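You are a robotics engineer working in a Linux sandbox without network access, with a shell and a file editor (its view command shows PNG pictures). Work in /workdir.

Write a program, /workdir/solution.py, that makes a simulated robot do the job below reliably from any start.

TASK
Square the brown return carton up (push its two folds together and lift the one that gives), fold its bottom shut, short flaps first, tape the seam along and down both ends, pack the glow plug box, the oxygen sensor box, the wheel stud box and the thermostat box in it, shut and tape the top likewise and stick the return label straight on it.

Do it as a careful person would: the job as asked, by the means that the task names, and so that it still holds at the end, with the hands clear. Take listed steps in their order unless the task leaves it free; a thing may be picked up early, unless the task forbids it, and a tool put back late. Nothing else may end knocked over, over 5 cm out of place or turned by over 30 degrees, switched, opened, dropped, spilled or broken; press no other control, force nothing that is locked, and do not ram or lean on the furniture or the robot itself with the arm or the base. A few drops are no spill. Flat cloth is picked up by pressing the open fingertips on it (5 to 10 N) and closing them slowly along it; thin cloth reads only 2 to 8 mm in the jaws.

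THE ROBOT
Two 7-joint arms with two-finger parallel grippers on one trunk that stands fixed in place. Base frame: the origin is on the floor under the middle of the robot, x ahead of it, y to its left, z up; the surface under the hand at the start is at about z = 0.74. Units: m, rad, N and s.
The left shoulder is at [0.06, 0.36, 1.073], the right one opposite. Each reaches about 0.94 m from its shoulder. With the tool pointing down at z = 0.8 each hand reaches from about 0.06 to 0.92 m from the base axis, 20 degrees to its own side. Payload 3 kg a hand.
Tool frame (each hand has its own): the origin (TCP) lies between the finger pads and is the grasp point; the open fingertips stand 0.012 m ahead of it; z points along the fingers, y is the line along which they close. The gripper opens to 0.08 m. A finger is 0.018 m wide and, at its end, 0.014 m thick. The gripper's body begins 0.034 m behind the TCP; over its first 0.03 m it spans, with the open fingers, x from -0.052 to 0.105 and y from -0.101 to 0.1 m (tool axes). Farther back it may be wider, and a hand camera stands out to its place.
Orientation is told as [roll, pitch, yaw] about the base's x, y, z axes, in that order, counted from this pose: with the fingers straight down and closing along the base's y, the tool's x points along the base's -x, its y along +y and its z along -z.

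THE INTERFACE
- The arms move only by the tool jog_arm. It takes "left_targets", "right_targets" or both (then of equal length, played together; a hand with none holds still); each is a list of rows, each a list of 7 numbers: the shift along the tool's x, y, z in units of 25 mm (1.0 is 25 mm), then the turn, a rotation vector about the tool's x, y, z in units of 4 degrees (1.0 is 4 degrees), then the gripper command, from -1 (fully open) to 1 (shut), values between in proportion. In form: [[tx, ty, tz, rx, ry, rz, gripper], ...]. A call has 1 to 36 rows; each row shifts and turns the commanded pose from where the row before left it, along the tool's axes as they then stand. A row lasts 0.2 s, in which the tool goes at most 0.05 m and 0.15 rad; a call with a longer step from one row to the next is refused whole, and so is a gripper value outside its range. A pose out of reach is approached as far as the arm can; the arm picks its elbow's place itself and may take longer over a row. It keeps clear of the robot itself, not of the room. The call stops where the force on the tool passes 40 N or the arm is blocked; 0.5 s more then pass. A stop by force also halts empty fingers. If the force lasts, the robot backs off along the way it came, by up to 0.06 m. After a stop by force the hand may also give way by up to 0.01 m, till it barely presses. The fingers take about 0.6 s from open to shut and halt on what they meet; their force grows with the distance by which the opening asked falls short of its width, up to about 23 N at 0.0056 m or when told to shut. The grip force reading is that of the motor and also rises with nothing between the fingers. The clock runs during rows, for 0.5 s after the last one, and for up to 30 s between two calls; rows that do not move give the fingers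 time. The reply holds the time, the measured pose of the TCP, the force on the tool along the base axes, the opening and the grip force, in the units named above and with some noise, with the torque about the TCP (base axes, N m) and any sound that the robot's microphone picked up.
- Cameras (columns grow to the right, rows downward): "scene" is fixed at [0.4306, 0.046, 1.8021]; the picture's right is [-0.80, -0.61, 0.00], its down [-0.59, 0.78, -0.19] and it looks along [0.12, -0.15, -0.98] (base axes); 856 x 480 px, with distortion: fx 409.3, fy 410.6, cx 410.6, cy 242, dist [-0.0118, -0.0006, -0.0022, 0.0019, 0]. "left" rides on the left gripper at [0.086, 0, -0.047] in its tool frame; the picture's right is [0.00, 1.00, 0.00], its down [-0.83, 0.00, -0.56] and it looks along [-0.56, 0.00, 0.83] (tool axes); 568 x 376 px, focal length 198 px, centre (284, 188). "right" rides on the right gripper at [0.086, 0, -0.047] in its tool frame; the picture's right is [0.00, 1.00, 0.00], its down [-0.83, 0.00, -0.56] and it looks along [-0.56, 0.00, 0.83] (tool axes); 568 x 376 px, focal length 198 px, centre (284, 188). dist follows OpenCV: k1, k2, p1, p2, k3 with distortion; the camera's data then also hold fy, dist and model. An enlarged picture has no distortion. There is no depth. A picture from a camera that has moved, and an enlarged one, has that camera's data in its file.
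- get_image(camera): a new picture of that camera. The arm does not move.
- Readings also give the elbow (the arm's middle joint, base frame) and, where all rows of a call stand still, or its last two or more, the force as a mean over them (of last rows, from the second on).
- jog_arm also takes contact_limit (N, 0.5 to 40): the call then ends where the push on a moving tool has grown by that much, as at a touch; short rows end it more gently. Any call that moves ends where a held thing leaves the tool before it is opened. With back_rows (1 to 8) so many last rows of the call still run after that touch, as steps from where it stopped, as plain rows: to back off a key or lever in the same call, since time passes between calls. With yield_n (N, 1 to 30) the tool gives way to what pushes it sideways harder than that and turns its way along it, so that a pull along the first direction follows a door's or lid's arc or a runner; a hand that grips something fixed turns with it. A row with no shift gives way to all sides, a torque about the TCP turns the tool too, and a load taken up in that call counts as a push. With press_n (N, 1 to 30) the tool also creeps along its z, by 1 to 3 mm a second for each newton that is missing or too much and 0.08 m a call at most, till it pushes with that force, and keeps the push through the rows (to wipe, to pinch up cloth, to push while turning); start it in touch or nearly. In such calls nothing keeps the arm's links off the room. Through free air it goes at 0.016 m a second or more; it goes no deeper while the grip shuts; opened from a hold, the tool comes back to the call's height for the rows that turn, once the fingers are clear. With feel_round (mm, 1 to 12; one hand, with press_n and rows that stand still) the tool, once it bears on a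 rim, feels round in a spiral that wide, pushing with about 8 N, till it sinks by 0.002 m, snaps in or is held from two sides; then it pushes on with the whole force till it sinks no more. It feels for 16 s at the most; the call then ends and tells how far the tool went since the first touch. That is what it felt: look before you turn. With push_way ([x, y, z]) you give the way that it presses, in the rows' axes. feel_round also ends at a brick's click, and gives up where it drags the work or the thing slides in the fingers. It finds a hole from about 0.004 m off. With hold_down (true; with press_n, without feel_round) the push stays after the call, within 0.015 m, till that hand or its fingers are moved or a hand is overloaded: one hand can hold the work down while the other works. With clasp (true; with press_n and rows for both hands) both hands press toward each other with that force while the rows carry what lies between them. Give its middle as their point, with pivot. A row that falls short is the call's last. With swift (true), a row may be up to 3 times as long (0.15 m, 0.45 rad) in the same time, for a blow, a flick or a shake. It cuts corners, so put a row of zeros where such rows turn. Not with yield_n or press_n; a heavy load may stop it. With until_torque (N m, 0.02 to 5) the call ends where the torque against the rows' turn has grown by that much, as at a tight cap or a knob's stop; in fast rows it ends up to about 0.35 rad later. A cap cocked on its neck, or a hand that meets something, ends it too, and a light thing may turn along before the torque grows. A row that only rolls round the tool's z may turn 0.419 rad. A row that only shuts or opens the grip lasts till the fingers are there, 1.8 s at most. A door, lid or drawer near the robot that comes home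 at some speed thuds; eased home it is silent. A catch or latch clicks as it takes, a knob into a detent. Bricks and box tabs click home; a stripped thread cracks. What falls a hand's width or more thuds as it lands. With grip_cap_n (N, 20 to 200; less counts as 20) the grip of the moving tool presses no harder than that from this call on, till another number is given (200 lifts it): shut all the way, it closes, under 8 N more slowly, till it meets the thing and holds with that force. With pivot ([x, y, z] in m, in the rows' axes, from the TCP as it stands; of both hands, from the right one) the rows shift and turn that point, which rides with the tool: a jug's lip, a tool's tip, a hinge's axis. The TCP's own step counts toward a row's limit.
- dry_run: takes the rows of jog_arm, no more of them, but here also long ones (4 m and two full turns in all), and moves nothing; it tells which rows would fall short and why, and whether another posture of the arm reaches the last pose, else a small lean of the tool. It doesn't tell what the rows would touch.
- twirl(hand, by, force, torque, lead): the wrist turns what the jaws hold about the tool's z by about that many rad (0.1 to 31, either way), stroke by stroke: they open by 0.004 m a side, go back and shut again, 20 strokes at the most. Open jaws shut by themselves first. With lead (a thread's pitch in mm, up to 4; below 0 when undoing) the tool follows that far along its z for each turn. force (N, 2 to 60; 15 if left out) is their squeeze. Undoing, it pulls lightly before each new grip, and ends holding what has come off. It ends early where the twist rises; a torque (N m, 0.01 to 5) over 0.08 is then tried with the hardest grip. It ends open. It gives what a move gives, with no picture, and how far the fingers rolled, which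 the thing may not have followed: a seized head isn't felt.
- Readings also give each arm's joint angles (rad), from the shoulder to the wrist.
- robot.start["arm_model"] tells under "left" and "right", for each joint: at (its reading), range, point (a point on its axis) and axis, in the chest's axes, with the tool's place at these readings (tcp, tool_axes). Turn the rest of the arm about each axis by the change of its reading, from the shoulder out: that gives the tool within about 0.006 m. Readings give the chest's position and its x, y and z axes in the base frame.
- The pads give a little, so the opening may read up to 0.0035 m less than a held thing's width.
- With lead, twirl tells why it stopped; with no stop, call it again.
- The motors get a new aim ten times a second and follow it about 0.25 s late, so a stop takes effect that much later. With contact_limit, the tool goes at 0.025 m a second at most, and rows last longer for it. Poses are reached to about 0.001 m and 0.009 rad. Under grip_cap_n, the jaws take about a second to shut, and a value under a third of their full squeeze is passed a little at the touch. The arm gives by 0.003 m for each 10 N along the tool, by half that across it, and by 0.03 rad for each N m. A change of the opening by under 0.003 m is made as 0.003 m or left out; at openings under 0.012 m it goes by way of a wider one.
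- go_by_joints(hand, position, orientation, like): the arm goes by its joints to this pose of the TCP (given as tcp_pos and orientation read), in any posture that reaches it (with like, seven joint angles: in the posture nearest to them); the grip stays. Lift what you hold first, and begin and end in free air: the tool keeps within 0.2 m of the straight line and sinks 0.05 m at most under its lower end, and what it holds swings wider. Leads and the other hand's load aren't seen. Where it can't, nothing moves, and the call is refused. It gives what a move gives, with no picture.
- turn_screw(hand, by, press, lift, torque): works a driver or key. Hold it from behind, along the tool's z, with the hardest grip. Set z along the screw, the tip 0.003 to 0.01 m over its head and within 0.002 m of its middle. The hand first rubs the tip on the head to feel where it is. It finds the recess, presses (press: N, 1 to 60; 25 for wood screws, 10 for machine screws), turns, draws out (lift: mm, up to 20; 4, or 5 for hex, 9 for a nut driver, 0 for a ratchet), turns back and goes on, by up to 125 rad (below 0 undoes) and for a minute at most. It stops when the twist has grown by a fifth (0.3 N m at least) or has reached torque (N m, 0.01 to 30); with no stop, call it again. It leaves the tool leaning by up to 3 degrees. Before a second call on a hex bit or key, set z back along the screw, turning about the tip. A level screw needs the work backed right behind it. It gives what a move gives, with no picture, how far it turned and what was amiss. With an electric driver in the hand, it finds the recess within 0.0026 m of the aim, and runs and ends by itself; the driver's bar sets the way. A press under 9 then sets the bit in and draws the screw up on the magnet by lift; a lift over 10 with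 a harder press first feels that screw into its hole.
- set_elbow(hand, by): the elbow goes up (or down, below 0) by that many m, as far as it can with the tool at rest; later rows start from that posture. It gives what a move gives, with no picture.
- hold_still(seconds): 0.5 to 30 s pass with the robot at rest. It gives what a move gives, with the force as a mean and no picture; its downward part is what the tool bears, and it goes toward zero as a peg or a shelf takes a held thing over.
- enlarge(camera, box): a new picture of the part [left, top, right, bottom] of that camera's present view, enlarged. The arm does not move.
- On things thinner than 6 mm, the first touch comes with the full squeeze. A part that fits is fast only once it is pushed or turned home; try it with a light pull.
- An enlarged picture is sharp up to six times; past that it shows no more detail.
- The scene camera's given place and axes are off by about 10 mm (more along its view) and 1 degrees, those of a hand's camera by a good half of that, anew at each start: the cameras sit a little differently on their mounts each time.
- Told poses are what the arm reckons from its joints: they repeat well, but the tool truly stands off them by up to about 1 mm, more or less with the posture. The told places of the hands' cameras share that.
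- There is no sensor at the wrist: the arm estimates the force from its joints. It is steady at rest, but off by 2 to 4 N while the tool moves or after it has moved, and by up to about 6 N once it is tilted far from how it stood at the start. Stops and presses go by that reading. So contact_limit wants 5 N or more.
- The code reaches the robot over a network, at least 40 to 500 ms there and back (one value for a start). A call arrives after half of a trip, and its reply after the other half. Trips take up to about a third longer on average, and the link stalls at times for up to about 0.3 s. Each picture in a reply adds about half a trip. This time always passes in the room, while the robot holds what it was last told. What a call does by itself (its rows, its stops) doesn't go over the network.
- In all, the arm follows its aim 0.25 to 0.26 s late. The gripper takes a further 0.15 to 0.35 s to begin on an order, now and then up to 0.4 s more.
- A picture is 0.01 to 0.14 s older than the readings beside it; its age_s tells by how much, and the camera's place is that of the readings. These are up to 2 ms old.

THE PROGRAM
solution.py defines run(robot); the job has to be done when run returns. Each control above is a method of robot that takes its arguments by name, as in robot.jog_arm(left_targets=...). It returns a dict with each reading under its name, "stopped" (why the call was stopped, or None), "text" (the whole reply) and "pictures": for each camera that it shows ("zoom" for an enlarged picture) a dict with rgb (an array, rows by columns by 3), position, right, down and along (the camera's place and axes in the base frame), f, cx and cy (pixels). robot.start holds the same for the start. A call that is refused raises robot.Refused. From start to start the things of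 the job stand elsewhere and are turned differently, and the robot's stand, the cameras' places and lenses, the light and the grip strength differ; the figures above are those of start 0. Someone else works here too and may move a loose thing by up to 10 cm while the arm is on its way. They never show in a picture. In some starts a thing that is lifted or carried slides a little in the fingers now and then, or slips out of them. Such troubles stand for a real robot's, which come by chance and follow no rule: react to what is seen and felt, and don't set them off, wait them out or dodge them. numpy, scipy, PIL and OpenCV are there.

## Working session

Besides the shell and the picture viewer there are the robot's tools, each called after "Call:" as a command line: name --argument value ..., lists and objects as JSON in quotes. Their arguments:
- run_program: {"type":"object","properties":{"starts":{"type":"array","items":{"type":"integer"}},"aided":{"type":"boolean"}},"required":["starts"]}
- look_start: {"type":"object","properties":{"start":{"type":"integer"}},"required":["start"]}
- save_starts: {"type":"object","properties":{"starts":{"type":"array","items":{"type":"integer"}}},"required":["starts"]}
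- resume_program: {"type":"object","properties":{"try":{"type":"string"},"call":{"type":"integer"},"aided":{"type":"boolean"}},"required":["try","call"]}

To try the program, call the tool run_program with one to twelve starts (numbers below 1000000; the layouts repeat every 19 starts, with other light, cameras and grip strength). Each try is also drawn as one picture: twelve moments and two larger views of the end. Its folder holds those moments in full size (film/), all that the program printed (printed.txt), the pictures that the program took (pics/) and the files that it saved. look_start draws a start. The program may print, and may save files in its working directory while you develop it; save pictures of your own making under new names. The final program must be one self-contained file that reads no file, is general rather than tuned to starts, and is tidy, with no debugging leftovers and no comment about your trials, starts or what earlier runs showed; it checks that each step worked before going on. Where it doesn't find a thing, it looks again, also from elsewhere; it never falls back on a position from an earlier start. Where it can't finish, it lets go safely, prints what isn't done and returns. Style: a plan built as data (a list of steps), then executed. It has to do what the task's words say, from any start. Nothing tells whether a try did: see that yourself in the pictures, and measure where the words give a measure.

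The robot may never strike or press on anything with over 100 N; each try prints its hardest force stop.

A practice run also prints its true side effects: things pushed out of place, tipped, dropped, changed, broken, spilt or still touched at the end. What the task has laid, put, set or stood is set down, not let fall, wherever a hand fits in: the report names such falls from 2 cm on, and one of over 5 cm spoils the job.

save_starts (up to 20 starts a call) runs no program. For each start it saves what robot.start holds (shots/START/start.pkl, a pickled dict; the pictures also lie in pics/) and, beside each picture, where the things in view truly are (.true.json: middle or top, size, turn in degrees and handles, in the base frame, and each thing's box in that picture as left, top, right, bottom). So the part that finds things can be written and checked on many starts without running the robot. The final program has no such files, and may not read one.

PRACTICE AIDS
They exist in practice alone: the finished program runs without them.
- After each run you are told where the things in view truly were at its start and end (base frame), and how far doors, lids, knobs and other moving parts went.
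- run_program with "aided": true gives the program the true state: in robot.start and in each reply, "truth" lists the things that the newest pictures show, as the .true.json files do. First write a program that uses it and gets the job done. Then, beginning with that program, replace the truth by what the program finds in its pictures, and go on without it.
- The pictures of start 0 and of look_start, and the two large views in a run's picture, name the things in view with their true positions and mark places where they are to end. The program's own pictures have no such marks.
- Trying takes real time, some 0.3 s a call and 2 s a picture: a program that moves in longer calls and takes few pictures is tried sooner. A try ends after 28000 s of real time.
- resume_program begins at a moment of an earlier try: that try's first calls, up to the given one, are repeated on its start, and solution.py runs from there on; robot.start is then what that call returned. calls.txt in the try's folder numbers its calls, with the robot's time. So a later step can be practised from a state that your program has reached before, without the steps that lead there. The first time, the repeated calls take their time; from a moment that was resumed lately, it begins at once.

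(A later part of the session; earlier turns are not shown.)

```bash
cd /workdir/src; cat c_2layout.py c_3carton.py
```

```text
# ---------------------------------------------------------------- where to work

ORIGIN = Frame((0, 0), 0)
STATION_X, STATION_Y = (0.485, 0.645), (-0.25, -0.15)


def sheet(x0, x1, y0, y1, z):
    return lattice(np.linspace(x0, x1, 12), np.linspace(y0, y1, 16), [z])


def low_points(poses, *more):
    """The points of the hands at these poses about the origin, and more, that are low enough to meet something."""
    points = np.vstack([ORIGIN.local(hand_points(pose)) for pose in poses] + list(more))
    return points[(points[:, 2] < 0.11) | (points[:, 0] > 0.15)]


def squaring_sweep():
    poses = [pose for stage in ((2, -0.008), (30,), (60,), (95,)) for pose in squaring_poses(ORIGIN, *stage)]
    poses += [rolled_pose(ORIGIN.shifted(0, -SHIFT - 0.01), WIDTH, 0, pinch_pose(0.05, back)) for back in (0, 0.04)]
    return low_points(poses, sheet(-0.14, 0.14, -0.315, 0.135, 0))


def station_sweep():
    poses = [rolled_pose(ORIGIN, MIDDLE_TO_FLAP_END, 0, clasp_pose(hand, off)) for hand in SIDE for off in (0, 0.02)]
    poses += [splay_pose(ORIGIN, hand, kind, -SPLAY[kind][hand]) for hand in SIDE for kind in SPLAY]
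    return low_points(poses, sheet(-0.1, 0.1, -0.135, 0.135, 0), sheet(-0.175, 0.175, -0.21, 0.21, RIM['top'] - 0.015))


def closing_sweep():
    rim = RIM['top']
    poses = [folding_pose(ORIGIN, hand, kind, rim, angle) for hand in SIDE for kind in SPLAY for angle in (-60, -30, 0, 30)]
    poses += [gun_pose(ORIGIN, LENGTH + y, rim + z, 70) for y, z in ((0.006, -0.045), (0.03, -0.045), (0.07, 0))]
    return low_points(poses + [seam_pose(ORIGIN, rim)], sheet(-0.03, 0.03, LENGTH, LENGTH + 0.2, rim - 0.06))


def laying_sweep():
    poses = [rolled_pose(ORIGIN, WIDTH + off, 90, clasp_pose(hand, off)) for hand in SIDE for off in (0, 0.012)]
    poses += [rolled_pose(ORIGIN, WIDTH, 0, pinch_pose(0.05, back)) for back in (0, 0.04)]
    return low_points(poses, sheet(-0.14, 0.06, -0.135, 0.135, 0))


def room_for(points, blocks):
    return min(block.distance(points) for block in blocks)


def in_the_way(job, points):
    return [name for name, box in job.boxes.items() if box.distance(points) < 0.014]


def sliding_sweep(blank, goal):
    return np.vstack([blank.toward(goal, share).place(sheet(-0.136, 0.136, -0.29, 0.12, 0)) for share in (0.25, 0.5, 0.75)])


def rolling_sweep(goal, station):
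    tube = goal.shifted(0, -SHIFT - 0.01)
    return np.vstack([tube.toward(station.shifted(-0.1, 0), share).place(sheet(-0.14, 0.14, -0.13, 0.13, 0)) for share in (0.3, 0.6)])


def crowding(lying):
    """How much too near the left wrist comes to the right arm's foot when it takes the lying carton there."""
    return max(0, 0.21 - np.linalg.norm((lying.at(-0.36, LENGTH) - SHOULDER['right'])[:2]))


def choose_station(job):
    """The spot for the standing carton: in reach of both arms, well on the table and clear of the fixtures."""
    sweep, closing, fixtures = station_sweep(), closing_sweep(), job.fixtures()

    def merit(station):
        points = station.place(sweep)
        room = min(room_for(points, fixtures), room_for(station.place(closing), fixtures), 0.025)
        far = np.linalg.norm((station.o - SHOULDER['left'])[:2])
        return (room - 2 * max(0, far - 0.775) - 2 * max(0, job.front + 0.125 - station.o[0])
                - 0.06 * np.linalg.norm(station.o[:2] - [0.58, -0.2]) - 0.001 * len(in_the_way(job, points)))

    spots = lattice(np.linspace(*STATION_X, 17), np.linspace(*STATION_Y, 9), [0])
    return max((Frame(spot, np.interp(spot[0], [0.48, 0.525, 0.56], [1, 2, 7])) for spot in spots), key=merit)


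def choose_lying_place(job):
    """The spot near the station where the carton rests halfway through being turned over."""
    sweep, fixtures = laying_sweep(), job.fixtures()

    def merit(place):
        return (min(room_for(place.place(sweep), fixtures), 0.022) - max(0, job.front + 0.1 - place.o[0]) - crowding(place)
                - 0.05 * np.linalg.norm(job.station.local(place.o) - [0.03, 0, 0]) - 0.0002 * abs(place.yaw - job.station.yaw))

    offsets = lattice(np.linspace(-0.03, 0.06, 7), np.linspace(-0.04, 0.06, 6), [-15, -10, -5, 0, 5, 10])
    return max((job.station.shifted(*offset) for offset in offsets), key=merit)


def choose_blank_goal(job):
    """The spot near the station where there is room to square the carton up."""
    sweep, fixtures = squaring_sweep(), job.fixtures()

    def merit(goal):
        points = np.vstack([goal.place(sweep), rolling_sweep(goal, job.station)])
        room = min(room_for(points, fixtures), room_for(sliding_sweep(job.blank, goal), fixtures) + 0.015, 0.022)
        reach = reach_room('left', squaring_poses(goal, 95)[0])
        off = job.station.local(goal.o)[:2] - [0.01, 0.09]
        return (room - max(0, 0.02 - reach) - max(0, job.front + 0.11 - goal.at(0, -0.1)[0]) - crowding(goal.shifted(0, -SHIFT))
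                - 0.05 * np.linalg.norm(off) - 0.0002 * abs(goal.yaw - job.station.yaw) - 0.002 * len(in_the_way(job, points)))

    offsets = lattice(np.linspace(-0.09, 0.09, 10), np.linspace(-0.04, 0.18, 12), [-20, -15, -10, -5, 0, 5, 10])
    return max((job.station.shifted(*offset) for offset in offsets), key=merit)


def lay_out_work(job):
    job.station = choose_station(job)
    job.blank_goal, job.lying_place = choose_blank_goal(job), choose_lying_place(job)
    log('station', np.round(job.station.o[:2], 3), 'goal', np.round(job.station.local(job.blank_goal.o)[:2], 2), round(job.blank_goal.yaw), 'lying', np.round(job.station.local(job.lying_place.o)[:2], 2), round(job.lying_place.yaw))


def whole_sweep(job):
    """All the room that the work on the carton still needs."""
    sweeps = [job.station.place(station_sweep()), job.lying_place.place(laying_sweep())]
    if job.state in ('flat', 'tube'):
        sweeps += [job.blank_goal.place(squaring_sweep()), sliding_sweep(job.blank, job.blank_goal), rolling_sweep(job.blank_goal, job.station)]
    return np.vstack(sweeps)


def open_carton(frame):
    return [Block(frame, (2 * WIDTH, 0.38, 0.17)), Block(frame, (0.32, 2 * LENGTH, 0.17))]


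def grasp_merit(grasp, others):
    if wrist_room('left', grasp) < 15 or reach_room('left', grasp) < 0.01:
        return -1.0
    return min(clearance([grasp, grasp.raised(0.02)], others), 0.014 - 0.018 * abs(grasp.R[2, 1])) + 1e-5 * wrist_room('left', grasp)


def best_grasp(box, others, *styles):
    """The grasp of a box that leaves the most room to the others, and that room."""
    grasps = [grasp for style in styles for grasp in box_grasps(box, *style)]
    merits = [grasp_merit(grasp, others) for grasp in grasps]
    return grasps[int(np.argmax(merits))], max(merits)


def free_spot(job, name, grasp, sweep):
    """A place near a box where it is out of the way and can be taken up again, and the hand's pose there."""
    box, others = job.boxes[name], job.things(name)
    spots = lattice(np.arange(max(job.front + 0.065, 0.33), 0.9, 0.02), np.arange(-0.1, job.ends['left'] - 0.055, 0.02), [0, 45, -45, 90, -90])
    spots = sorted(spots, key=lambda spot: np.linalg.norm(spot[:2] - box.frame.o[:2]) + 0.0005 * abs(spot[2]))
    for margin, (x, y, yaw) in product((0.028, 0.017), spots):
        there = Block(Frame((x, y), box.frame.yaw + yaw), box.size)
        if x > job.front + 0.42 or there.distance(sweep) < margin or min(there.gap_to(other) for other in others) < 1.25 * margin:
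            continue
        pose = there.frame.pose(box.frame.local(grasp.p), box.frame.R.T @ grasp.R, grasp.gap)
        if grasp_merit(pose, others) > 0.008 and best_grasp(there, others + open_carton(job.station), BERTHS[name][:2])[1] > 0.011:
            return there, pose
    raise Trouble(f'there is no free place for the {name}')


def next_to_move(job, sweep):
    """The box to move next, if any is in the way or stands too close to be taken for packing."""
    names = list(job.boxes)
    cramped = [name for k, name in enumerate(names)
               if best_grasp(job.boxes[name], job.things(*names[:k + 1]) + open_carton(job.station), BERTHS[name][:2])[1] < 0.007]
    wanted = in_the_way(job, sweep) + cramped
    if not wanted:
        return None
    room = {name: best_grasp(box, job.things(name), *ANY_GRASP)[1] for name, box in job.boxes.items()}
    name = max(wanted, key=lambda name: (min(room[name], 0.005), job.boxes[name].frame.o[1]))
    if room[name] < 0.003:
        neighbours = [other for other in names if other != name and room[other] > 0.003 and job.boxes[other].gap_to(job.boxes[name]) < 0.06]
        return min(neighbours, key=lambda other: job.boxes[other].gap_to(job.boxes[name]), default=name)
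    return name


# ---------------------------------------------------------------- shaping the carton

def both(make, values):
    return {hand: [make(hand, v) for v in values] for hand in SIDE}


def lift_hands(job, by, *hands):
    job.arms.move(**{hand: job.arms.aim[hand].raised(by) for hand in hands or SIDE})


def bear_down(job, force, most, *hands):
    """Lowers the hands till each presses with about that force; gives how far each went."""
    arms, sunk = job.arms, dict.fromkeys(hands, 0.0)
    free = {hand: arms.force(hand)[2] for hand in hands}
    while True:
        missing = {hand: force - arms.force(hand)[2] + free[hand] for hand in hands}
        steps = {hand: min(0.003, lack / 3500) for hand, lack in missing.items() if lack > 2}
        if not steps:
            return sunk
        sunk = {hand: sunk[hand] + steps.get(hand, 0) for hand in hands}
        if max(sunk.values()) > most:
            raise Trouble('there is nothing firm under the fingers')
        arms.move(**{hand: arms.aim[hand].raised(-step) for hand, step in steps.items()})


def slide_blank(job):
    """Presses both hands on the flat carton and draws it to where it is to be squared up."""
    arms, goal = job.arms, job.blank_goal
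    for _ in range(3):
        blank = job.blank
        if np.linalg.norm(blank.o - goal.o) < 0.01 and abs(blank.yaw - goal.yaw) < 2.5:
            return
        lean = next((lean for lean in (0, 10, 20) if reach_room('left', sliding_pose(blank, 'left', 0, lean)) > 0.02), 30)
        arms.travel(0.18, **{hand: sliding_pose(blank, hand, 0.04, lean) for hand in SIDE})
        arms.move(**{hand: sliding_pose(blank, hand, 0.018, lean) for hand in SIDE}, step=0.008)
        sunk = bear_down(job, 12, 0.02, *SIDE)
        say(job, f'press {np.round(list(sunk.values()), 3)}')
        arms.move(**both(lambda hand, k: sliding_pose(blank.toward(goal, k), hand, 0.018 - sunk[hand], lean), (0.25, 0.5, 0.75, 1)),
                  step=0.012, swing=0.04)
        lift_hands(job, 0.06)
        locate_blank(job)
    raise Trouble('the flat carton does not follow the hands')


def square_up(job):
    """Pushes the two folds together, lifts the right one, and bends the tube past square so that it stays open."""
    slide_blank(job)
    arms, blank = job.arms, job.blank
    job.carton = blank.shifted(0, -SHIFT - 0.01)
    left, right = squaring_poses(blank, 2, -0.008)
    arms.travel(0.16, left=left.raised(0.04), right=right.raised(0.04))
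    arms.move(left, right.at_height(0.014), step=0.01, contact_limit=10)
    arms.move(*map(list, zip(*(squaring_poses(blank, *stage) for stage in PUSHING))), step=0.004)
    for stage in LIFTING:
        if not arms.move(*squaring_poses(blank, *stage), step=0.006, must=False):
            arms.move(*squaring_poses(blank, *stage), step=0.003)
        log(np.int32(np.round([*arms.force('left')[1:], *arms.force('right')[1:]])), end='')
    for press in (-0.03, -0.008, -0.004, -0.001, 0.002, 0.005):
        arms.move(right=hook_pose(blank, 95, press), step=0.004)
        if arms.force('right')[2] > 8:
            break
    say(job, f'hook{press}')
    away = arms.aim['left'].moved(blank.R @ [0, 0.05, 0.07])
    arms.move(left=[away, away.moved(blank.R @ [0, 0.17, 0.13])], step=0.025)
    arms.move(right=[hook_pose(blank, angle, press) for angle in (105, 115, 125, 132)], step=0.012)
    say(job, 'over', ['right'])
    arms.wait(6)
    arms.move(right=[hook_pose(blank, angle, press - 0.003) for angle in (125, 115, 105, 95)] + [hook_pose(blank, 85, -0.012)], step=0.015)
    arms.move(right=arms.aim['right'].moved(blank.R @ [0, -0.06, 0.03]))


def quarter_roll(job, grips, below, ahead, goal, drawn_by):
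    """Rolls the held carton a quarter turn over its far edge, which is drawn to its place by that angle."""
    edges = job.carton.shifted(ahead, 0), goal.shifted(-below, 0)

    def at(hand, angle, lift):
        frame = edges[0].toward(edges[1], min(1, angle / drawn_by)).shifted(below * sin(angle) - ahead * cos(angle), 0)
        return rolled_pose(frame, below * cos(angle) + ahead * sin(angle) + lift, angle, grips[hand])

    job.arms.move(**{hand: [at(hand, angle, 0.004) for angle in range(0, 91, 10)] for hand in grips}, step=0.012, swing=0.07)
    job.carton = goal
    job.arms.move(**{hand: at(hand, 90, -0.001) for hand in grips}, step=0.003)
    say(job, 'down', list(grips))


def stand_up(job, ahead):
    """Takes the lying carton by a near short flap and stands it on the station with that end up."""
    arms = job.arms

    def at(gap, back):
        return rolled_pose(job.carton, WIDTH, 0, pinch_pose(gap, back))

    arms.travel(0.27, left=Pose(at(0.05, 0.06).at_height(0.25).p, job.carton.R @ upright(180, 45), 0.05))
    arms.move(left=[at(0.05, 0.04).raised(0.06), at(0.05, 0.035)])
    arms.move(left=at(0.05, 0.0), step=0.012)
    arms.move(left=at(0.0, 0.0), grip_cap_n=FIRM)
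    say(job, 'pinch', ['left'])
    if not 0.0015 < arms.gap('left') < 0.007:
        raise Trouble('the flap is not between the fingers')
    goal = job.station.shifted(-0.008, 0, -3) if job.state == 'tube' else job.station.shifted(0, 0, 3.5)
    quarter_roll(job, {'left': pinch_pose(0.0)}, WIDTH, ahead, goal, 50)
    for back in (0.0, 0.06):
        arms.move(left=rolled_pose(job.carton, ahead, 90, pinch_pose(0.04, back)), step=0.02)
    arms.straighten('left')


def lay_down(job):
    """Clasps the end walls of the standing carton and lays it down with its open end toward the robot."""
    arms = job.arms

    def at(hand, off, lift=0.0):
        return rolled_pose(job.carton, MIDDLE_TO_FLAP_END + lift, 0, clasp_pose(hand, off))

    arms.straighten(*SIDE)
    arms.travel(0.26, **{hand: at(hand, 0.04, 0.06) for hand in SIDE})
    arms.move(**both(at, (0.02,)))
    arms.move(**both(at, (0.002, -0.005)), step=0.005)
    say(job, 'clasp')
    if (arms.force('left') - arms.force('right')) @ job.carton.R[:, 1] < 6:
        raise Trouble('the carton is not between the hands')
    quarter_roll(job, {hand: clasp_pose(hand, -0.005) for hand in SIDE}, MIDDLE_TO_FLAP_END, WIDTH, job.lying_place, 90)
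    arms.move(**both(lambda hand, off: rolled_pose(job.carton, WIDTH, 90, clasp_pose(hand, off)), (0.003, 0.012)), step=0.005)
    arms.move(**{hand: rolled_pose(job.carton, WIDTH + 0.06, 90, clasp_pose(hand, 0.05)) for hand in SIDE})
    arms.straighten(*SIDE)


def true_up(job, end):
    """Turns the standing carton back onto the station, if need be, by closing in on both end walls."""
    arms, (ahead, aside, _) = job.arms, job.station.local(job.carton.o)
    if abs(job.carton.yaw - job.station.yaw) < 5 and abs(aside) < 0.015:
        return
    goal = job.station.shifted(ahead, 0)

    def at(frame, off, z=RIM[end] - 0.025):
        return {hand: seam_pose(frame, z, side * (LENGTH + 0.008 + off), 25 * side) for hand, side in SIDE.items()}

    arms.travel(RIM[end] + 0.12, **at(job.carton, 0.025, RIM[end] + 0.03))
    arms.move(**at(job.carton, 0.012), step=0.02)
    for off in (0.005, 0.0, 0.015):
        arms.move(**at(goal, off), step=0.005, swing=0.04)
    leave_flaps(job, at(goal, 0.015))
    job.carton = goal
    see_carton(job, job.state)


def way_under(pose):
    """The way in along the fingers to a pose at a flap."""
    return [pose.moved(pose.R[:, 2] * -0.06), pose]


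def come_to_flaps(job, rim, poses):
    job.arms.travel(rim + 0.15, **{hand: way_under(pose)[0] for hand, pose in poses.items()})
    job.arms.move(**poses, step=0.025)


def leave_flaps(job, poses):
    job.arms.move(**{hand: within_reach(hand, pose.moved(job.carton.R @ [0, 0.06 * SIDE[hand], 0.09])) for hand, pose in poses.items()})


def fold_short_flaps(job, end, start, depth, seconds):
    """Bends both short flaps in, so far and so long that they spring back only a little."""
    arms, rim = job.arms, RIM[end]

    def at(hand, angle):
        return folding_pose(job.carton, hand, 'short', rim, angle)

    come_to_flaps(job, rim, {hand: at(hand, start) for hand in SIDE})
    arms.move(**both(at, np.linspace(start, depth, 13)), step=0.01)
    say(job, 'short')
    arms.wait(seconds)
    arms.move(**both(at, (depth - 15, 90, 70, 50)), step=0.01)
    leave_flaps(job, {hand: at(hand, 50) for hand in SIDE})


def fold_long_bottom_flaps(job):
    true_up(job, 'bottom')
    arms, rim = job.arms, RIM['bottom']

    def at(hand, angle):
        return folding_pose(job.carton, hand, 'long', rim, angle)

    come_to_flaps(job, rim, {hand: at(hand, -25) for hand in SIDE})
    arms.move(**both(at, (-10, 5, 20, 40, 60, 75, 90)), step=0.01)
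    say(job, 'long')
    arms.wait(8)
    arms.move(**both(at, (70, 45, 35)), step=0.012)
    leave_flaps(job, {hand: at(hand, 35) for hand in SIDE})


def fold_long_top_flaps(job):
    """The left hand keeps the short flaps down till the far long flap lies on them, then it folds the near one."""
    true_up(job, 'top')
    arms, carton, rim = job.arms, job.carton, RIM['top']

    def at(hand, *angles):
        return [folding_pose(carton, hand, 'long', rim, angle, {'left': 0.015, 'right': 0.04}[hand]) for angle in angles]

    near, far = at('left', -64)[0], at('right', -54)[0]
    arms.travel(0.25, left=keeper_pose(carton, 0.24), right=within_reach('right', far.moved(carton.R @ [0, -0.14, 0.1])))
    arms.move(left=keeper_pose(carton.shifted(0.014, 0), 0.17), step=0.02)
    arms.move(left=[keeper_pose(carton.shifted(x, 0), rim + z) for x, z in ((0.014, 0.036), (0.005, 0.016), (0.001, -0.004))], step=0.008)
    snap(job, show=('carton',))
    arms.move(right=way_under(far), step=0.02)
    arms.move(right=at('right', *range(-45, 76, 10)), step=0.01)
    say(job, 'far80')
    arms.move(left=[keeper_pose(carton.shifted(x, y), z) for x, y, z in ((-0.016, 0, 0.135), (-0.02, 0, 0.158), (-0.05, 0.02, 0.185), (-0.06, 0.12, 0.22))], step=0.02)
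    arms.move(right=at('right', 90) + [at('right', 90)[0].raised(-0.01)], step=0.006)
    arms.travel(0.22, left=near.moved(carton.R @ [-0.025, 0.14, 0.03]))
    arms.move(left=[near.moved(carton.R @ [-0.01, 0.04, 0]), near], step=0.02)
    arms.move(left=at('left', *range(-50, 101, 10)), step=0.01)
    say(job, 'near')
    arms.wait(6)
    arms.move(**{hand: at(hand, 70, 45, 25) for hand in SIDE}, step=0.012)
    leave_flaps(job, {hand: at(hand, 25)[0] for hand in SIDE})


def splay_flaps(job):
    """Bends the top flaps outward, to give the hand room for packing."""
    arms = job.arms
    for kind, far in SPLAY.items():
        def at(hand, angle):
            return splay_pose(job.carton, hand, kind, max(angle, -far[hand]))

        arms.travel(0.25, **{hand: at(hand, 15).raised(0.06) for hand in SIDE})
        arms.move(**both(at, (15,)), step=0.02)
        arms.move(**both(at, (0, -15, -30, -45, -60, -78, -100)), step=0.01)
        say(job, 'splay')
        arms.wait(2)
        arms.move(**both(at, (-55, -35, -20)), step=0.012)
        leave_flaps(job, {hand: at(hand, -20) for hand in SIDE})
```

```bash
cd /workdir/src; cat c_4things.py c_9plan.py z_dev.py t0.py t5.py; cat ../dev/LL; cat ../dev/sub.py
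```

```text
# ---------------------------------------------------------------- taking things and setting them down


def grip(job, hand, grasp, widths, force=GENTLE):
    """Comes down on a thing from just above, grips it and lifts it a little."""
    arms = job.arms
    arms.move(**{hand: grasp}, step=0.012, contact_limit=10)
    keep(job, hand, 'grasp')
    arms.move(**{hand: grasp.opened(0.0)}, grip_cap_n=force)
    say(job, 'grip', [hand])
    if not any(-0.004 < arms.gap(hand) - width < 0.003 for width in widths):
        raise Trouble('the fingers did not get a proper hold')
    job.taken_from.setdefault(hand, grasp)
    arms.move(**{hand: grasp.opened(0.0).raised(0.03)}, step=0.01)


def set_down(job, hand, pose, height):
    arms = job.arms
    arms.travel(height, **{hand: pose.opened(0.0).raised(0.025)}, step=0.03)
    arms.move(**{hand: pose.opened(0.0)}, step=0.005, contact_limit=9, must=False)
    say(job, 'set down', [hand])
    arms.move(**{hand: arms.aim[hand].opened(pose.gap)})
    del job.taken_from[hand]
    lift_hands(job, 0.1, hand)


def hover_over_box(job, name, others, *styles):
    """Brings the left hand over a box and makes sure that it is still there; gives the grasp for it."""
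    arms, seen = job.arms, None
    for _ in range(5):
        grasp, room = best_grasp(job.boxes[name], job.things(name) + others, *styles)
        if room < 0:
            raise Trouble(f'there is no room to take the {name}')
        above = grasp.raised(0.07).opened(OPEN)
        if seen and np.linalg.norm(above.p - arms.aim['left'].p) < 0.01 and np.linalg.norm(rotvec(above.R.T @ arms.aim['left'].R)) < 8 * D:
            arms.move(left=grasp.raised(0.03), step=0.02)
            return grasp
        arms.travel(0.25, left=above)
        seen = find_box(look(job, 'left'), name, job.boxes[name].frame.o)
        check(job, name, seen, 'hover room %.0f' % (room * 1000))
        if seen is None:
            break
        job.boxes[name] = seen
    locate_box(job, name)
    raise Trouble(f'the {name} was not where it had been seen')


def make_room(job):
    """Sets aside the boxes that are in the way of the work or too close to be taken."""
    sweep = whole_sweep(job)
    for _ in range(8):
        name = next_to_move(job, sweep)
        if name is None:
            return
        grasp = hover_over_box(job, name, [] if job.state == 'flat' else open_carton(job.carton), *ANY_GRASP)
        there, pose = free_spot(job, name, grasp, sweep)
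        grip(job, 'left', grasp, there.size[:2])
        set_down(job, 'left', pose, there.size[2] + 0.1)
        job.boxes[name] = there
        locate_box(job, name)
    raise Trouble('the boxes are still in the way')


def pack(job, name):
    """Sets a box down in the first row of the carton that has room; at the ends the hand rolls to clear the rim."""
    if name not in job.boxes:
        return
    arms, berth = job.arms, BERTHS[name]
    grasp = hover_over_box(job, name, open_carton(job.carton), berth[:2])
    size = job.boxes[name].size
    grip(job, 'left', grasp, size[:2])
    width = arms.gap('left')
    for y, roll in berth.rows:
        def at(z, share, gap=None):
            return inside_pose(job.carton, berth.x, y * share, z, berth.pitch, roll * share, gap)

        down = FLOOR * (2 if roll else 1) + size[2] * cos(roll) + width / 2 * sin(abs(roll)) + 0.0015
        arms.travel(0.26, left=at(0.26, 0), step=0.03)
        keep(job, 'left', 'held')
        arms.move(left=[at(0.2, 0.3), at(down + 0.07, 1)], step=0.02)
        arms.move(left=at(down, 1), step=0.008, contact_limit=12, must=False)
        reached = arms.pose('left').p[2] - TABLE
        say(job, 'in %.0f' % ((reached - down) * 1000), ['left'])
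        if reached - down + size[2] < 0.086:
            for gap in (width + 0.008, width + 0.024) if roll else (width + 0.009,):
                arms.move(left=at(reached, 1, gap))
        arms.move(left=[at(down + 0.07, 1), at(0.25, 0)], step=0.02)
        if not arms.holds('left'):
            del job.taken_from['left']
            locate_box(job, name)
            break
    if name in job.boxes:
        raise Trouble(f'the {name} is not in the carton')


# ---------------------------------------------------------------- the tape

def take_gun(job):
    job.arms.straighten('right')
    for _ in range(4):
        seen = find_gun(look_at(job, 'right', job.gun.at(-0.02, 0), 0.25, job.gun.yaw), job.gun.at(*HUB))
        check(job, 'tape gun', seen, 'hover')
        if seen and agree(seen, job.gun):
            grasp = seen.pose(HANDLE + UP * 0.029, GUN_GRASP, 0.056)
            job.arms.move(right=[grasp.raised(0.08), grasp.raised(0.035)])
            return grip(job, 'right', grasp, [0.023], FIRM)
        locate_gun(job)
    raise Trouble('the tape gun is not where it seems to be')


def guide_gun(job, *way, step=0.008):
    """Moves the roller through spots (y, z, tilt); tells whether tape was heard coming off."""
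    job.arms.move(right=[gun_pose(job.carton, *spot) for spot in way], step=step, swing=0.07)
    return 'rip' in job.arms.heard


def tape_wall(job, side, start, end, tilt):
    """Presses the roller on an end wall till the tape takes, and rolls it from one height to another."""
    def roll_to(z, depth, step):
        return guide_gun(job, (side * (LENGTH + ROLLER_RADIUS - depth), z, tilt), step=step)

    roll_to(start, -0.012, 0.012)
    free = job.arms.force('right')
    for depth in np.arange(-0.005, 0.018, 0.0025):
        took = roll_to(start, depth, 0.004)
        if took or side * (job.arms.force('right') - free) @ job.carton.R[:, 1] > 6:
            break
    log('  wall d=%.1f F=%.1f' % (depth * 1000, side * (job.arms.force('right') - free) @ job.carton.R[:, 1]), took)
    took |= roll_to(start, depth + 0.002, 0.004)
    return [took, roll_to(end, depth + 0.003, 0.006)]


def tape_seam(job, rim, start, end):
    """Rolls along the seam in short stretches, keeping up the pressure."""
    arms = job.arms
    z = rim + ROLLER_RADIUS + 0.012
    guide_gun(job, (start, z, 10))
    free = arms.force('right')[2]
    z -= bear_down(job, TAPE_FORCE, 0.03, 'right')['right']
    took = []
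    for y in np.linspace(start, end, 4)[1:]:
        z -= np.clip((TAPE_FORCE - arms.force('right')[2] + free) / 3500, -0.002, 0.002)
        took.append(guide_gun(job, (y, z, 10), step=0.006))
        log('  seam z=%.1f F=%.1f' % ((z - rim - ROLLER_RADIUS) * 1000, arms.force('right')[2] - free), took[-1], end='')
    log()
    return took


def hold_carton(job, pose):
    job.arms.move(left=pose.raised(0.008), step=0.008)
    bear_down(job, 11, 0.025, 'left')
    say(job, 'hold', ['left'])


def tape(job, end):
    """Runs one strip up the right end wall, along the seam and down the left end wall, while the left hand holds the carton."""
    true_up(job, end)
    take_gun(job)
    arms, carton, rim = job.arms, job.carton, RIM[end]
    top, wall = rim + ROLLER_RADIUS, LENGTH + ROLLER_RADIUS
    arms.travel(rim + 0.13, left=seam_pose(carton, rim + 0.08))
    arms.raise_elbow('left')
    hold_carton(job, seam_pose(carton, rim))
    arms.travel(0.15, right=arms.pose_at('right', WAY_TO_TAPING[0]), step=0.03)
    for angles in WAY_TO_TAPING:
        arms.take_posture('right', angles)
    keep(job, 'right', 'held')
    guide_gun(job, (-wall - 0.05, max(rim, 0.15), -45), (-wall - 0.04, rim - 0.02, -50), step=0.02)
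    took = tape_wall(job, -1, rim - 0.042, rim - 0.006, -50)
    guide_gun(job, (-wall - 0.004, rim + 0.002, -50), (-wall, top + 0.012, -25))
    took += tape_seam(job, rim, -0.116, -0.035)
    ways = [pinning_way(carton, rim, *spot) for spot in PINNING]
    arms.move(left=[seam_pose(carton, rim + 0.04), ways[0][0]])
    took += tape_seam(job, rim, -0.035, 0.116)
    guide_gun(job, (0.120, top + 0.01, 10), (wall, top + 0.007, 40), (wall + 0.01, rim + 0.004, 70))
    *over, pin = next((way for way in ways if arms.reaches(left=way + [way[-1].raised(-0.01)])), ways[-1])
    arms.move(left=over)
    hold_carton(job, pin)
    took += tape_wall(job, 1, rim - 0.008, rim - 0.043, 70)
    guide_gun(job, (wall + 0.015, rim - 0.043, 70))
    arms.move(left=over[::-1])
    park(job, 'left')
    guide_gun(job, (wall + 0.05, rim - 0.01, 70), (wall + 0.12, rim + 0.02, 70), step=0.012)
    log('  heard', arms.heard, np.int32(took))
    guide_gun(job, (wall + 0.06, rim + 0.07, 55), (0.08, rim + 0.06, 10), (-0.2, rim + 0.06, 0), step=0.03)
    put_gun_back(job)
    if not all(took):
        raise Trouble('the tape did not take all along')


def put_gun_back(job):
    set_down(job, 'right', job.taken_from['right'], 0.2)
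    job.arms.straighten('right')


# ---------------------------------------------------------------- the label

def take_label(job):
    arms = job.arms
    locate_label(job)
    label = job.label
    arms.travel(0.25, left=label_pose(label, -0.10, 0.2, 0.024))
    arms.move(left=label_pose(label, -0.07, 0.082, 0.024), step=0.02)
    arms.move(left=label_pose(label, -0.040, 0.075, 0.024), step=0.008)
    arms.move(left=[label_pose(label, -0.040, z, gap) for z, gap in ((0.076, 0.012), (0.078, 0.0), (0.080, 0.0), (0.082, 0.0), (0.082, 0.0))], grip_cap_n=FIRM)
    say(job, 'label', ['left'])
    arms.move(left=[label_pose(label, x, z, 0.0) for x, z in ((-0.05, 0.095), (-0.06, 0.13))], step=0.005)
    arms.move(left=label_pose(label, -0.06, 0.22, 0.0), step=0.012)


def dab(job, spot, x, y):
    """Presses a spot of the label down with the right hand's fingertips."""
    job.arms.move(right=[job.arms.aim['right'].at_height(LID + 0.04), dab_pose(spot, x, y, LID + 0.025), dab_pose(spot, x, y, LID + 0.005)], step=0.015)
    sunk = bear_down(job, 8, 0.016, 'right')
    say(job, 'dab %.1f' % (sunk['right'] * 1000))


def stick_label(job):
    """Lays the label's free end on the near flap, pins it, lets go of the other end and presses all of it down."""
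    arms, spot = job.arms, job.carton.shifted(-0.043, 0.0, -90)
    take_label(job)
    arms.travel(0.25, left=label_pose(spot, -0.004, LID + 0.11, 0.0), step=0.025)
    look_at_label = bring(job, right=lookout_pose('right', spot.at(0.12, 0, LID), 0.4)), look(job, 'right'), look(job, 'left')
    arms.move(left=label_pose(spot, -0.004, LID + 0.075, 0.0), step=0.01)
    arms.move(left=[label_pose(spot, x, LID + z, 0.0) for x, z in ((-0.023, 0.05), (-0.035, 0.025))], step=0.004)
    arms.travel(0.25, right=dab_pose(spot, 0.1, 0, LID + 0.06))
    dab(job, spot, 0.042, 0)
    arms.move(left=label_pose(spot, -0.031, LID + 0.03, 0.014))
    arms.move(left=label_pose(spot, -0.085, LID + 0.03, 0.014), step=0.004)
    park(job, 'left')
    for x, y in ((0.01, 0), (-0.02, 0), (-0.045, 0.02), (-0.045, -0.02), (0.045, -0.02), (0.045, 0.02)):
        dab(job, spot, x, y)
    middle = spot.at(0, 0, LID)
    seen = find_label(close_up(job, 'right', look_at(job, 'right', middle, 0.42), middle, 0.13), middle, LID)
    log('label', seen and (np.round(spot.local(seen.o) * 1000), wrap(seen.yaw - spot.yaw, 180)))
    if seen is None or abs(wrap(seen.yaw - spot.yaw, 180)) > 7:
        raise Trouble('the label does not lie straight on the carton')


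# ---------------------------------------------------------------- the plan

TRIES = 6
Step = namedtuple('Step', 'name action arguments result')
PLAN = [
    Step('check the cameras', calibrate, (), None),
    Step('find the things', survey, (), None),
    Step('choose where to work', lay_out_work, (), None),
    Step('square the carton up', square_up, (), 'tube'),
    Step('stand it bottom up', stand_up, (MIDDLE_TO_FLAP_END,), 'bottom open'),
    Step('fold the short bottom flaps', fold_short_flaps, ('bottom', -25, 150, 10), 'bottom half shut'),
    Step('fold the long bottom flaps', fold_long_bottom_flaps, (), 'bottom folded'),
    Step('tape the bottom', tape, ('bottom',), 'bottom taped'),
    Step('lay the carton on its side', lay_down, (), 'on its side'),
    Step('stand it on its bottom', stand_up, (MIDDLE_TO_SHUT,), 'top open'),
    Step('open the top wide', splay_flaps, (), 'top wide open'),
    *(Step('pack the ' + name, pack, (name,), 'top wide open') for name in BOXES),
    Step('fold the short top flaps', fold_short_flaps, ('top', -58, 108, 1), 'top half shut'),
    Step('fold the long top flaps', fold_long_top_flaps, (), 'top folded'),
    Step('tape the top', tape, ('top',), 'top taped'),
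    Step('stick the label on', stick_label, (), 'top taped'),
]


def let_go(job):
    """Backs the hands out of the work, puts back what they still hold and parks them."""
    arms = job.arms
    arms.resync()
    for hand in SIDE:
        start = arms.aim[hand]
        if hand in job.taken_from and arms.holds(hand):
            arms.move(**{hand: start.at_height(max(start.p[2] - TABLE, CARRYING[hand]))}, step=0.02, must=False)
            set_down(job, hand, job.taken_from[hand], CARRYING[hand])
        elif start.p[2] < TABLE + 0.32:
            start = start.opened(0.03 if arms.holds(hand) else None)
            back = start.moved(start.R[:, 2] * -0.05)
            arms.move(**{hand: start}, must=False)
            arms.move(**{hand: [back, back.at_height(0.33)]}, step=0.02, must=False)
        arms.straighten(hand)
        park(job, hand)
    job.taken_from.pop('left', None)


def carry_out(job, step, before, again):
    if again:
        let_go(job)
    if not step.result:
        return step.action(job)
    if again and before == 'flat':
        locate_blank(job)
    elif again:
        see_carton(job, before, step.result)
    make_room(job)
    if job.state == before or step.action in (tape, fold_short_flaps):
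        step.action(job, *step.arguments)
        see_carton(job, *({before, step.result} - {'flat'}))
    if job.state != step.result:
        raise Trouble('the carton is as it was')


def attempt(job, step):
    before = job.state
    for tries in range(TRIES):
        try:
            carry_out(job, step, before, tries > 0)
            return True
        except (Trouble, job.robot.Refused) as trouble:
            print(f'{step.name}: {trouble}')
            log('TROUBLE', trouble)
            tired(job, step, trouble)
            snap(job, f'trouble{job.robot.n}', (job.carton or Frame((0.6, -0.1), 0)).at(0, 0, 0.1), 0.7, show=('carton', 'box', 'gun'))
    return False


def run(robot):
    job = Job(robot)
    for number, step in enumerate(PLAN):
        if not attempt(job, step):
            print('Not done: ' + '; '.join(step.name for step in PLAN[number:]))
            try:
                let_go(job)
            except (Trouble, robot.Refused) as trouble:
                print(f'The hands are not parked: {trouble}')
            return
    print('The carton is packed, taped and labelled.')


# ---------------------------------------------------------------- DEV
import pickle, traceback
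ARM_MODEL = {'left': {'axis': [[0.0, 0.0, -1.0], [0.2298, 0.9732, 0.0], [0.0344, -0.0081, -0.9994], [0.309, 0.9511, 0.0029], [-0.8424, 0.2722, 0.4651], [0.3071, 0.9517, -0.0007], [0.0015, 0.0003, 1.0]], 'point': [[0.06, 0.36, 0.0], [0.06, 0.36, 0.0], [0.0491, 0.3626, 0.3158], [0.1275, 0.3371, 0.3187], [0.4874, 0.2205, 0.2132], [0.4874, 0.2205, 0.2132], [0.571, 0.1934, 0.106]], 'at': [0.23178, -0.03543, 0.08238, 2.08986, 0.00419, 1.08839, 0.31398], 'tcp': [0.5709, 0.1934, 0.006], 'tool_axes': [[-1.0, -0.0018, 0.0015], [-0.0018, 1.0, -0.0003], [-0.0015, -0.0003, -1.0]]}, 'right': {'axis': [[0.0, 0.0, 1.0], [-0.0637, 0.998, 0.0], [-0.1539, -0.0098, 0.988], [-0.1337, 0.991, -0.011], [0.8572, 0.1101, -0.5032], [-0.1268, 0.9919, 0.001], [-0.0025, 0.0007, -1.0]], 'point': [[0.06, -0.36, 0.0], [0.06, -0.36, 0.0], [0.0114, -0.3631, 0.3122], [0.0921, -0.3521, 0.3249], [0.4623, -0.3035, 0.203], [0.4623, -0.3035, 0.203], [0.5493, -0.2922, 0.0958]], 'at': [0.0637, -0.15481, 0.07121, 2.25252, 0.01379, 1.04598, 0.12689], 'tcp': [0.5491, -0.2922, -0.0042], 'tool_axes': [[-1.0, -0.0002, 0.0025], [-0.0002, 1.0, 0.0007], [-0.0025, 0.0007, -1.0]]}}
KEEP = True
def log(*a, **k):
    with open('log.txt', 'a') as f: print(*a, file=f, **k)
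class Spy:
    """Counts calls, logs moves."""
    def __init__(s, robot): s._r = robot; s.n = 0; s.Refused = robot.Refused; s.start = dict(robot.start); s.start.setdefault('arm_model', ARM_MODEL); s.truth = {}; s.k = 0; s.read = {}; s.tag = ''; s.note(robot.start)
    def note(s, o):
        for t in o.get('truth') or []:
            n = t['name'].replace('brown return ', ''); old = s.truth.get(n); s.truth[n] = t
            if old and 'centre' in t and (n == 'carton' and not s.tag.startswith(('square', 'stand', 'lay')) or 'carton' not in n) and not any(0.001 < r.get(h+'_finger_gap', 0) and r[h+'_gripper_force'] > 8 for h in SIDE for r in (o, s.read)) and 'label' not in s.tag and np.linalg.norm(np.subtract(t['centre'], old['centre'])) > 0.012 and not ('box' in n and t['centre'][1] < -0.06):
                log(f'#{s.n}   MOVED', n, np.int32(np.subtract(t['centre'], old['centre'])*1000), round(t['yaw']-old['yaw']))
    def __getattr__(s, name):
        def call(**kw):
            try: o = getattr(s._r, name)(**kw)
            except s.Refused as e: log('   REFUSED', name, str(e)[:200]); raise
            s.n += 1; s.note(o); s.last = o
            if 'left_tcp_pos' in o: s.read = o
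            if name in ('get_image', 'enlarge') and KEEP:
                d = {k: v for k, v in {**s.read, **o}.items() if k != 'pictures'}; (p,) = o['pictures'].values(); d['pic'] = dict(p, rgb=cv2.imencode('.png', p['rgb'])[1]); d['kw'] = kw; d['all'] = dict(s.truth); d['tag'] = s.tag
                pickle.dump(d, open(f'p{s.n:04d}.pkl', 'wb'))
            extra = [l for l in o['text'].split('\n') if l and not l.startswith(('t:', 'left_', 'right_', 'chest', 'stops so', 'left joints allow', 'right joints allow', 'every row', 'heard: rip'))]
            if extra and name not in ('get_image', 'enlarge', 'set_elbow'): log(f'#{s.n}   !{name}', ' | '.join(x.split('; the commanded')[0].replace('the force on the tool', 'F').replace('(the readings are from after the stop)', '') for x in extra)[:200])
            return o
        return call
def say(job, tag, hands=('left', 'right')):
    A = job.arms; s = f'#{job.robot.n} t={A.now["t"]:.0f} {tag}'
    for h in hands:
        e = (A.pose(h).p-A.aim[h].p)*1000
        s += f' | {h[0]} e={np.round(e).astype(int).tolist()} F={np.round(A.force(h)).astype(int).tolist()} g={A.gap(h)*1000:.1f}' + (f'/{A.now[h+"_gripper_force"]:.0f}' if 0.001 < A.gap(h) < 0.07 else '')
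    log(s.replace(', ', ','), '@@', *[np.round(A.now[h+'_joint angles'], 1).tolist() for h in hands])
def snap(job, name=None, at=None, size=0.5, cam='scene', show=('carton',)):
    R = job.robot
    o = R.get_image(camera=cam); p = o['pictures'][cam]; T = o.get('truth') or []
    if at is not None and name:
        d = at-p['position']; z = d@p['along']; u, v = p['cx']+p['f']*(d@p['right'])/z, p['cy']+p['f']*(d@p['down'])/z; half = p['f']*size/2/z; H, W = p['rgb'].shape[:2]
        p = R.enlarge(camera=cam, box=[int(x) for x in (max(0, u-half*W/H), max(0, v-half), min(W, u+half*W/H), min(H, v+half))])['pictures']['zoom']
    if name: cv2.imwrite(name+'.png', p['rgb'][:, :, ::-1] if cam == 'scene' else p['rgb'][::-1, ::-1, ::-1])
    s = []
    for t in T:
        n = t['name']
        if not any(w in n for w in show) or 'feeder' in n or ('inside' in n and 'inside' not in show): continue
        if 'now' in t:
            if abs(t['now']) > 2.5 and not n.endswith(('back wall', 'right wall')): s.append(''.join(w[0] for w in n.split()[3:])+'=%.0f' % t['now'])
        else:
            c = np.array(t.get('centre') or t['top']); c = job.carton.local(c) if getattr(job, 'carton', None) else c
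            if c[1] < 0.2 or 'box' not in n or 'all' in show: s.append(f"{n.replace('brown return ', '').replace('carton in', 'in').split()[0]}={np.round(c*1000).astype(int).tolist()}/{t['yaw']:.0f}/{t.get('tilt', '')}")
    log(f'#{R.n}   S', name or '', ' '.join(sorted(s)).replace(', ', ','))
def keep(job, hand, tag):
    R = job.robot; t = R.tag; R.tag = tag; R.get_image(camera=hand); R.tag = t; p = job.arms.pose(hand)
    for n, t in R.truth.items():
        if n in BOXES or 'gun' in n:
            d = (np.array(t['centre'])-p.p) @ p.R*1000
            if np.linalg.norm(d) < 70:
                if tag == 'grasp': R.rel = d
                elif np.abs(d-R.rel).max() > 4: log(f'#{R.n}   SLID', n, np.round(d-R.rel), 'tilt', t.get('tilt'))
def mark(job): log('RESUME', job.robot.n, 't=%.1f' % job.arms.now['t']); pickle.dump({k: plain(v) for k, v in vars(job).items() if k not in ('robot', 'arms', 'overview')}, open(f'job{job.robot.n}.pkl', 'wb'))
def plain(v):
    if isinstance(v, Frame): return f'Frame({v.o[:2].tolist()}, {float(v.yaw)})'
    if isinstance(v, Block): return f'Block({plain(v.frame)}, {v.size.tolist()}, {v.lean})'
    if isinstance(v, Pose): return f'Pose({v.p.tolist()}, np.array({v.R.tolist()}), {v.gap})'
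    if isinstance(v, np.ndarray): return f'np.array({v.tolist()})'
    if isinstance(v, tuple): return '(' + ''.join(plain(x) + ', ' for x in v) + ')'
    if isinstance(v, np.floating): return repr(float(v))
    if isinstance(v, dict): return '{' + ', '.join(f'{k!r}: {plain(x)}' for k, x in v.items()) + '}'
    return repr(v)
def check(job, name, found, note):
    t = job.robot.truth.get({'tape gun': 'red tape gun', 'flat carton': 'carton'}.get(name, name)); f = getattr(found, 'frame', found)
    s = f'#{job.robot.n}   see {name} {note or ""}'
    if f is None: return log(s, 'NONE')
    if note == 'packed': return log(s, t and (np.round(f.local(np.array(t['centre']))*1000), round(wrap(t['yaw']-f.yaw, 90)), t.get('tilt')))
    if name in BOXES and tuple(found.size) != BOXES[name]: s += ' FACE'
    if t:
        e = (f.o[:2]-t['centre'][:2])*1000; dy = wrap(f.yaw-t['yaw'], 90)
        if note == 'packed': s += f" z={(t['centre'][2]-TABLE)*1000:.0f} tilt={t.get('tilt', '')}"
        if np.abs(e).max() > 3 or abs(dy) > 3 or note == 'packed' or 'FACE' in s: log(s, 'err', np.round(e), round(dy))
    elif note == 'packed' or 'FACE' in s: log(s)
def check_carton(job, state, carton=None, share=0, skew=0, angles=0):
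    T = job.robot.truth; M = job.robot.__dict__.setdefault('fits', [])
    if carton is None:
        log([s for st, s, _ in M if st == state][0], 'fits', [('*' if st == state else '') + '%.3f' % sh for st, _, sh in M]); M.clear(); return
    s = f'#{job.robot.n}   {state}: {np.round(job.station.local(carton.o)[:2]*1000)} {carton.yaw-job.station.yaw:.0f} skew {skew*1000:.0f}'
    t = T.get('carton inside')
    if t:
        s += f" err {np.round((carton.o[:2]-(t.get('centre') or t['top'])[:2])*1000)} {wrap(carton.yaw-t['yaw'], 90):.1f} | "
        s += ' '.join(''.join(w[0] for w in n.split()[1:])+'=%.0f' % t['now'] for n, t in sorted(T.items()) if 'now' in t and abs(t['now']) > 2.5 and not n.endswith(('back wall', 'right wall')) and not ('top' in state and 'bottom' in n))
    M.append((state, s, share))
def tired(job, step, trouble):
    M = job.robot.__dict__.setdefault('fits', [])
    if M: log('  fits', [(st, round(sh, 3)) for st, _, sh in M], M[0][1]); M.clear()
    key = step.name, str(trouble)[:22]; job.robot.seen = getattr(job.robot, '__dict__').get('seen', []) + [key]
    if job.robot.seen.count(key) >= 4: raise RuntimeError('TIRED')
_print = print
def print(*a, **k):
    if 'file' in k or a[0].startswith(('Not', 'The')): _print(*a, **k)
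STATE = None
def run(robot):
    job = Job(Spy(robot))
    if STATE:
        for k, v in STATE.items(): setattr(job, k, eval(v))
    try: script(job)
    except Exception: log(traceback.format_exc()[-500:]); snap(job, 'fail', (job.carton or Frame((0.6, -0.1), 0)).at(0, 0, 0.1), 0.7, show=('carton', 'box', 'gun'))
    log('END', job.robot.n, 't=%.0f' % job.arms.now['t'])
def steps(job, first=0, last=99):
    for k, step in list(enumerate(PLAN))[first:last]:
        log('==', k, step.name, end=' '); mark(job); job.robot.tag = step.name
        if not attempt(job, step): let_go(job); raise Trouble('GAVE UP')
def script(job): steps(job)
def script(job):
    steps(job, 0, 3)
    arms = job.arms; rng = np.random.default_rng(int(abs(job.robot.start['pictures']['scene']['position'][0])*1e6))
    carton = job.carton = job.station; rim = RIM['bottom']; wall = LENGTH + ROLLER_RADIUS
    take_gun(job)
    arms.travel(rim + 0.13, left=seam_pose(carton, rim + 0.08)); arms.raise_elbow('left'); arms.move(left=seam_pose(carton, rim))
    beside = Pose([np.clip(job.front + 0.2, 0.55, 0.7), carton.o[1] - 0.32, TABLE + 0.37], upright(), 0.0)
    arms.travel(0.15, right=arms.pose_at('right', WAY_TO_TAPING[0]), step=0.03)
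    for angles in WAY_TO_TAPING:
        arms.take_posture('right', angles)
    say(job, 'posture', ['right']); log(np.round(arms.joints('right'), 2))
    for end in ('bottom', 'top'):
        rim = RIM[end]
        if end == 'top': carton = job.carton = carton.shifted(0, 0, -4)
        arms.move(left=seam_pose(carton, rim))
        log(end, [y for y in (-0.035, -0.02, 0.0) if arms.reaches(right=[gun_pose(carton, *s) for s in ((-wall - 0.05, max(rim, 0.15), -45), (-wall - 0.04, rim - 0.02, -50), (-wall, rim - 0.042, -50), (-wall, rim + 0.024, -25), (-0.116, rim + 0.01, 10), (y, rim + 0.01, 10))])])
    park(job, 'left')
    spot = [(-0.2, 0.2, -45), (-0.18, 0.08, -50), (-0.2, 0.22, 0), (-0.25, 0.15, 30), (-0.3, 0.1, 70)][rng.integers(5)]
    arms.move(right=gun_pose(carton, *spot), must=False); log('drop', spot)
    arms.move(right=arms.aim['right'].opened(0.04)); arms.wait(1)
    arms.straighten('right')
    for k in range(4):
        snap(job, show=('gun',)); t = job.robot.truth['red tape gun']; log(t)
        c = np.array(t['centre'])
        if c[2] < 0.7: break
        job.robot.tag = f'fallen{k}'
        for yaw, steepest in ((0, 15), (60, -10), (-50, -10)):
            try: close_up(job, 'right', look_at(job, 'right', c, 0.36, yaw, steepest), c, 0.2)
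            except Trouble as e: log(e)
        job.robot.tag = ''
        if t['tilt'] > 10 or k == 3: break
        job.gun = Frame(c, t['yaw']); locate_gun(job); take_gun(job)
        arms.travel(0.15, right=Pose(beside.p - UP * rng.uniform(0, 0.2), upright(), 0.0))
        for angles in WAY_TO_TAPING[:rng.integers(3) + 1]: arms.take_posture('right', angles)
        arms.move(right=arms.aim['right'].opened(0.04)); arms.wait(1); arms.straighten('right')
#!/bin/bash
# logs of the newest batch: LL [tail lines] [start]
n=$(ls runs | tail -1 | cut -c1-3); 
for d in /workdir/runs/${n}_start${2:-*}; do echo "##### $(basename $d)"; sed 's/ @@.*//; s/RESUME/@/' $d/log.txt | grep -vE "^ +(File|\^|~)|^    [a-z]" | tail -${1:-200} | cut -c1-220; done
def sub(f,a,b,n=1):
    f='/workdir/src/'+f; s=open(f).read(); assert a in s,(f,a[:80]); open(f,'w').write(s.replace(a,b,n))
def func(f,name,new):
    """replace top-level def"""
    import re
    f='/workdir/src/'+f; s=open(f).read(); m=re.search(r'^def '+name+r'\(.*?(?=^\S|\Z)',s,re.S|re.M); assert m,name
    open(f,'w').write(s[:m.start()]+(new.strip('\n')+'\n\n\n' if new else '')+s[m.end():])
```

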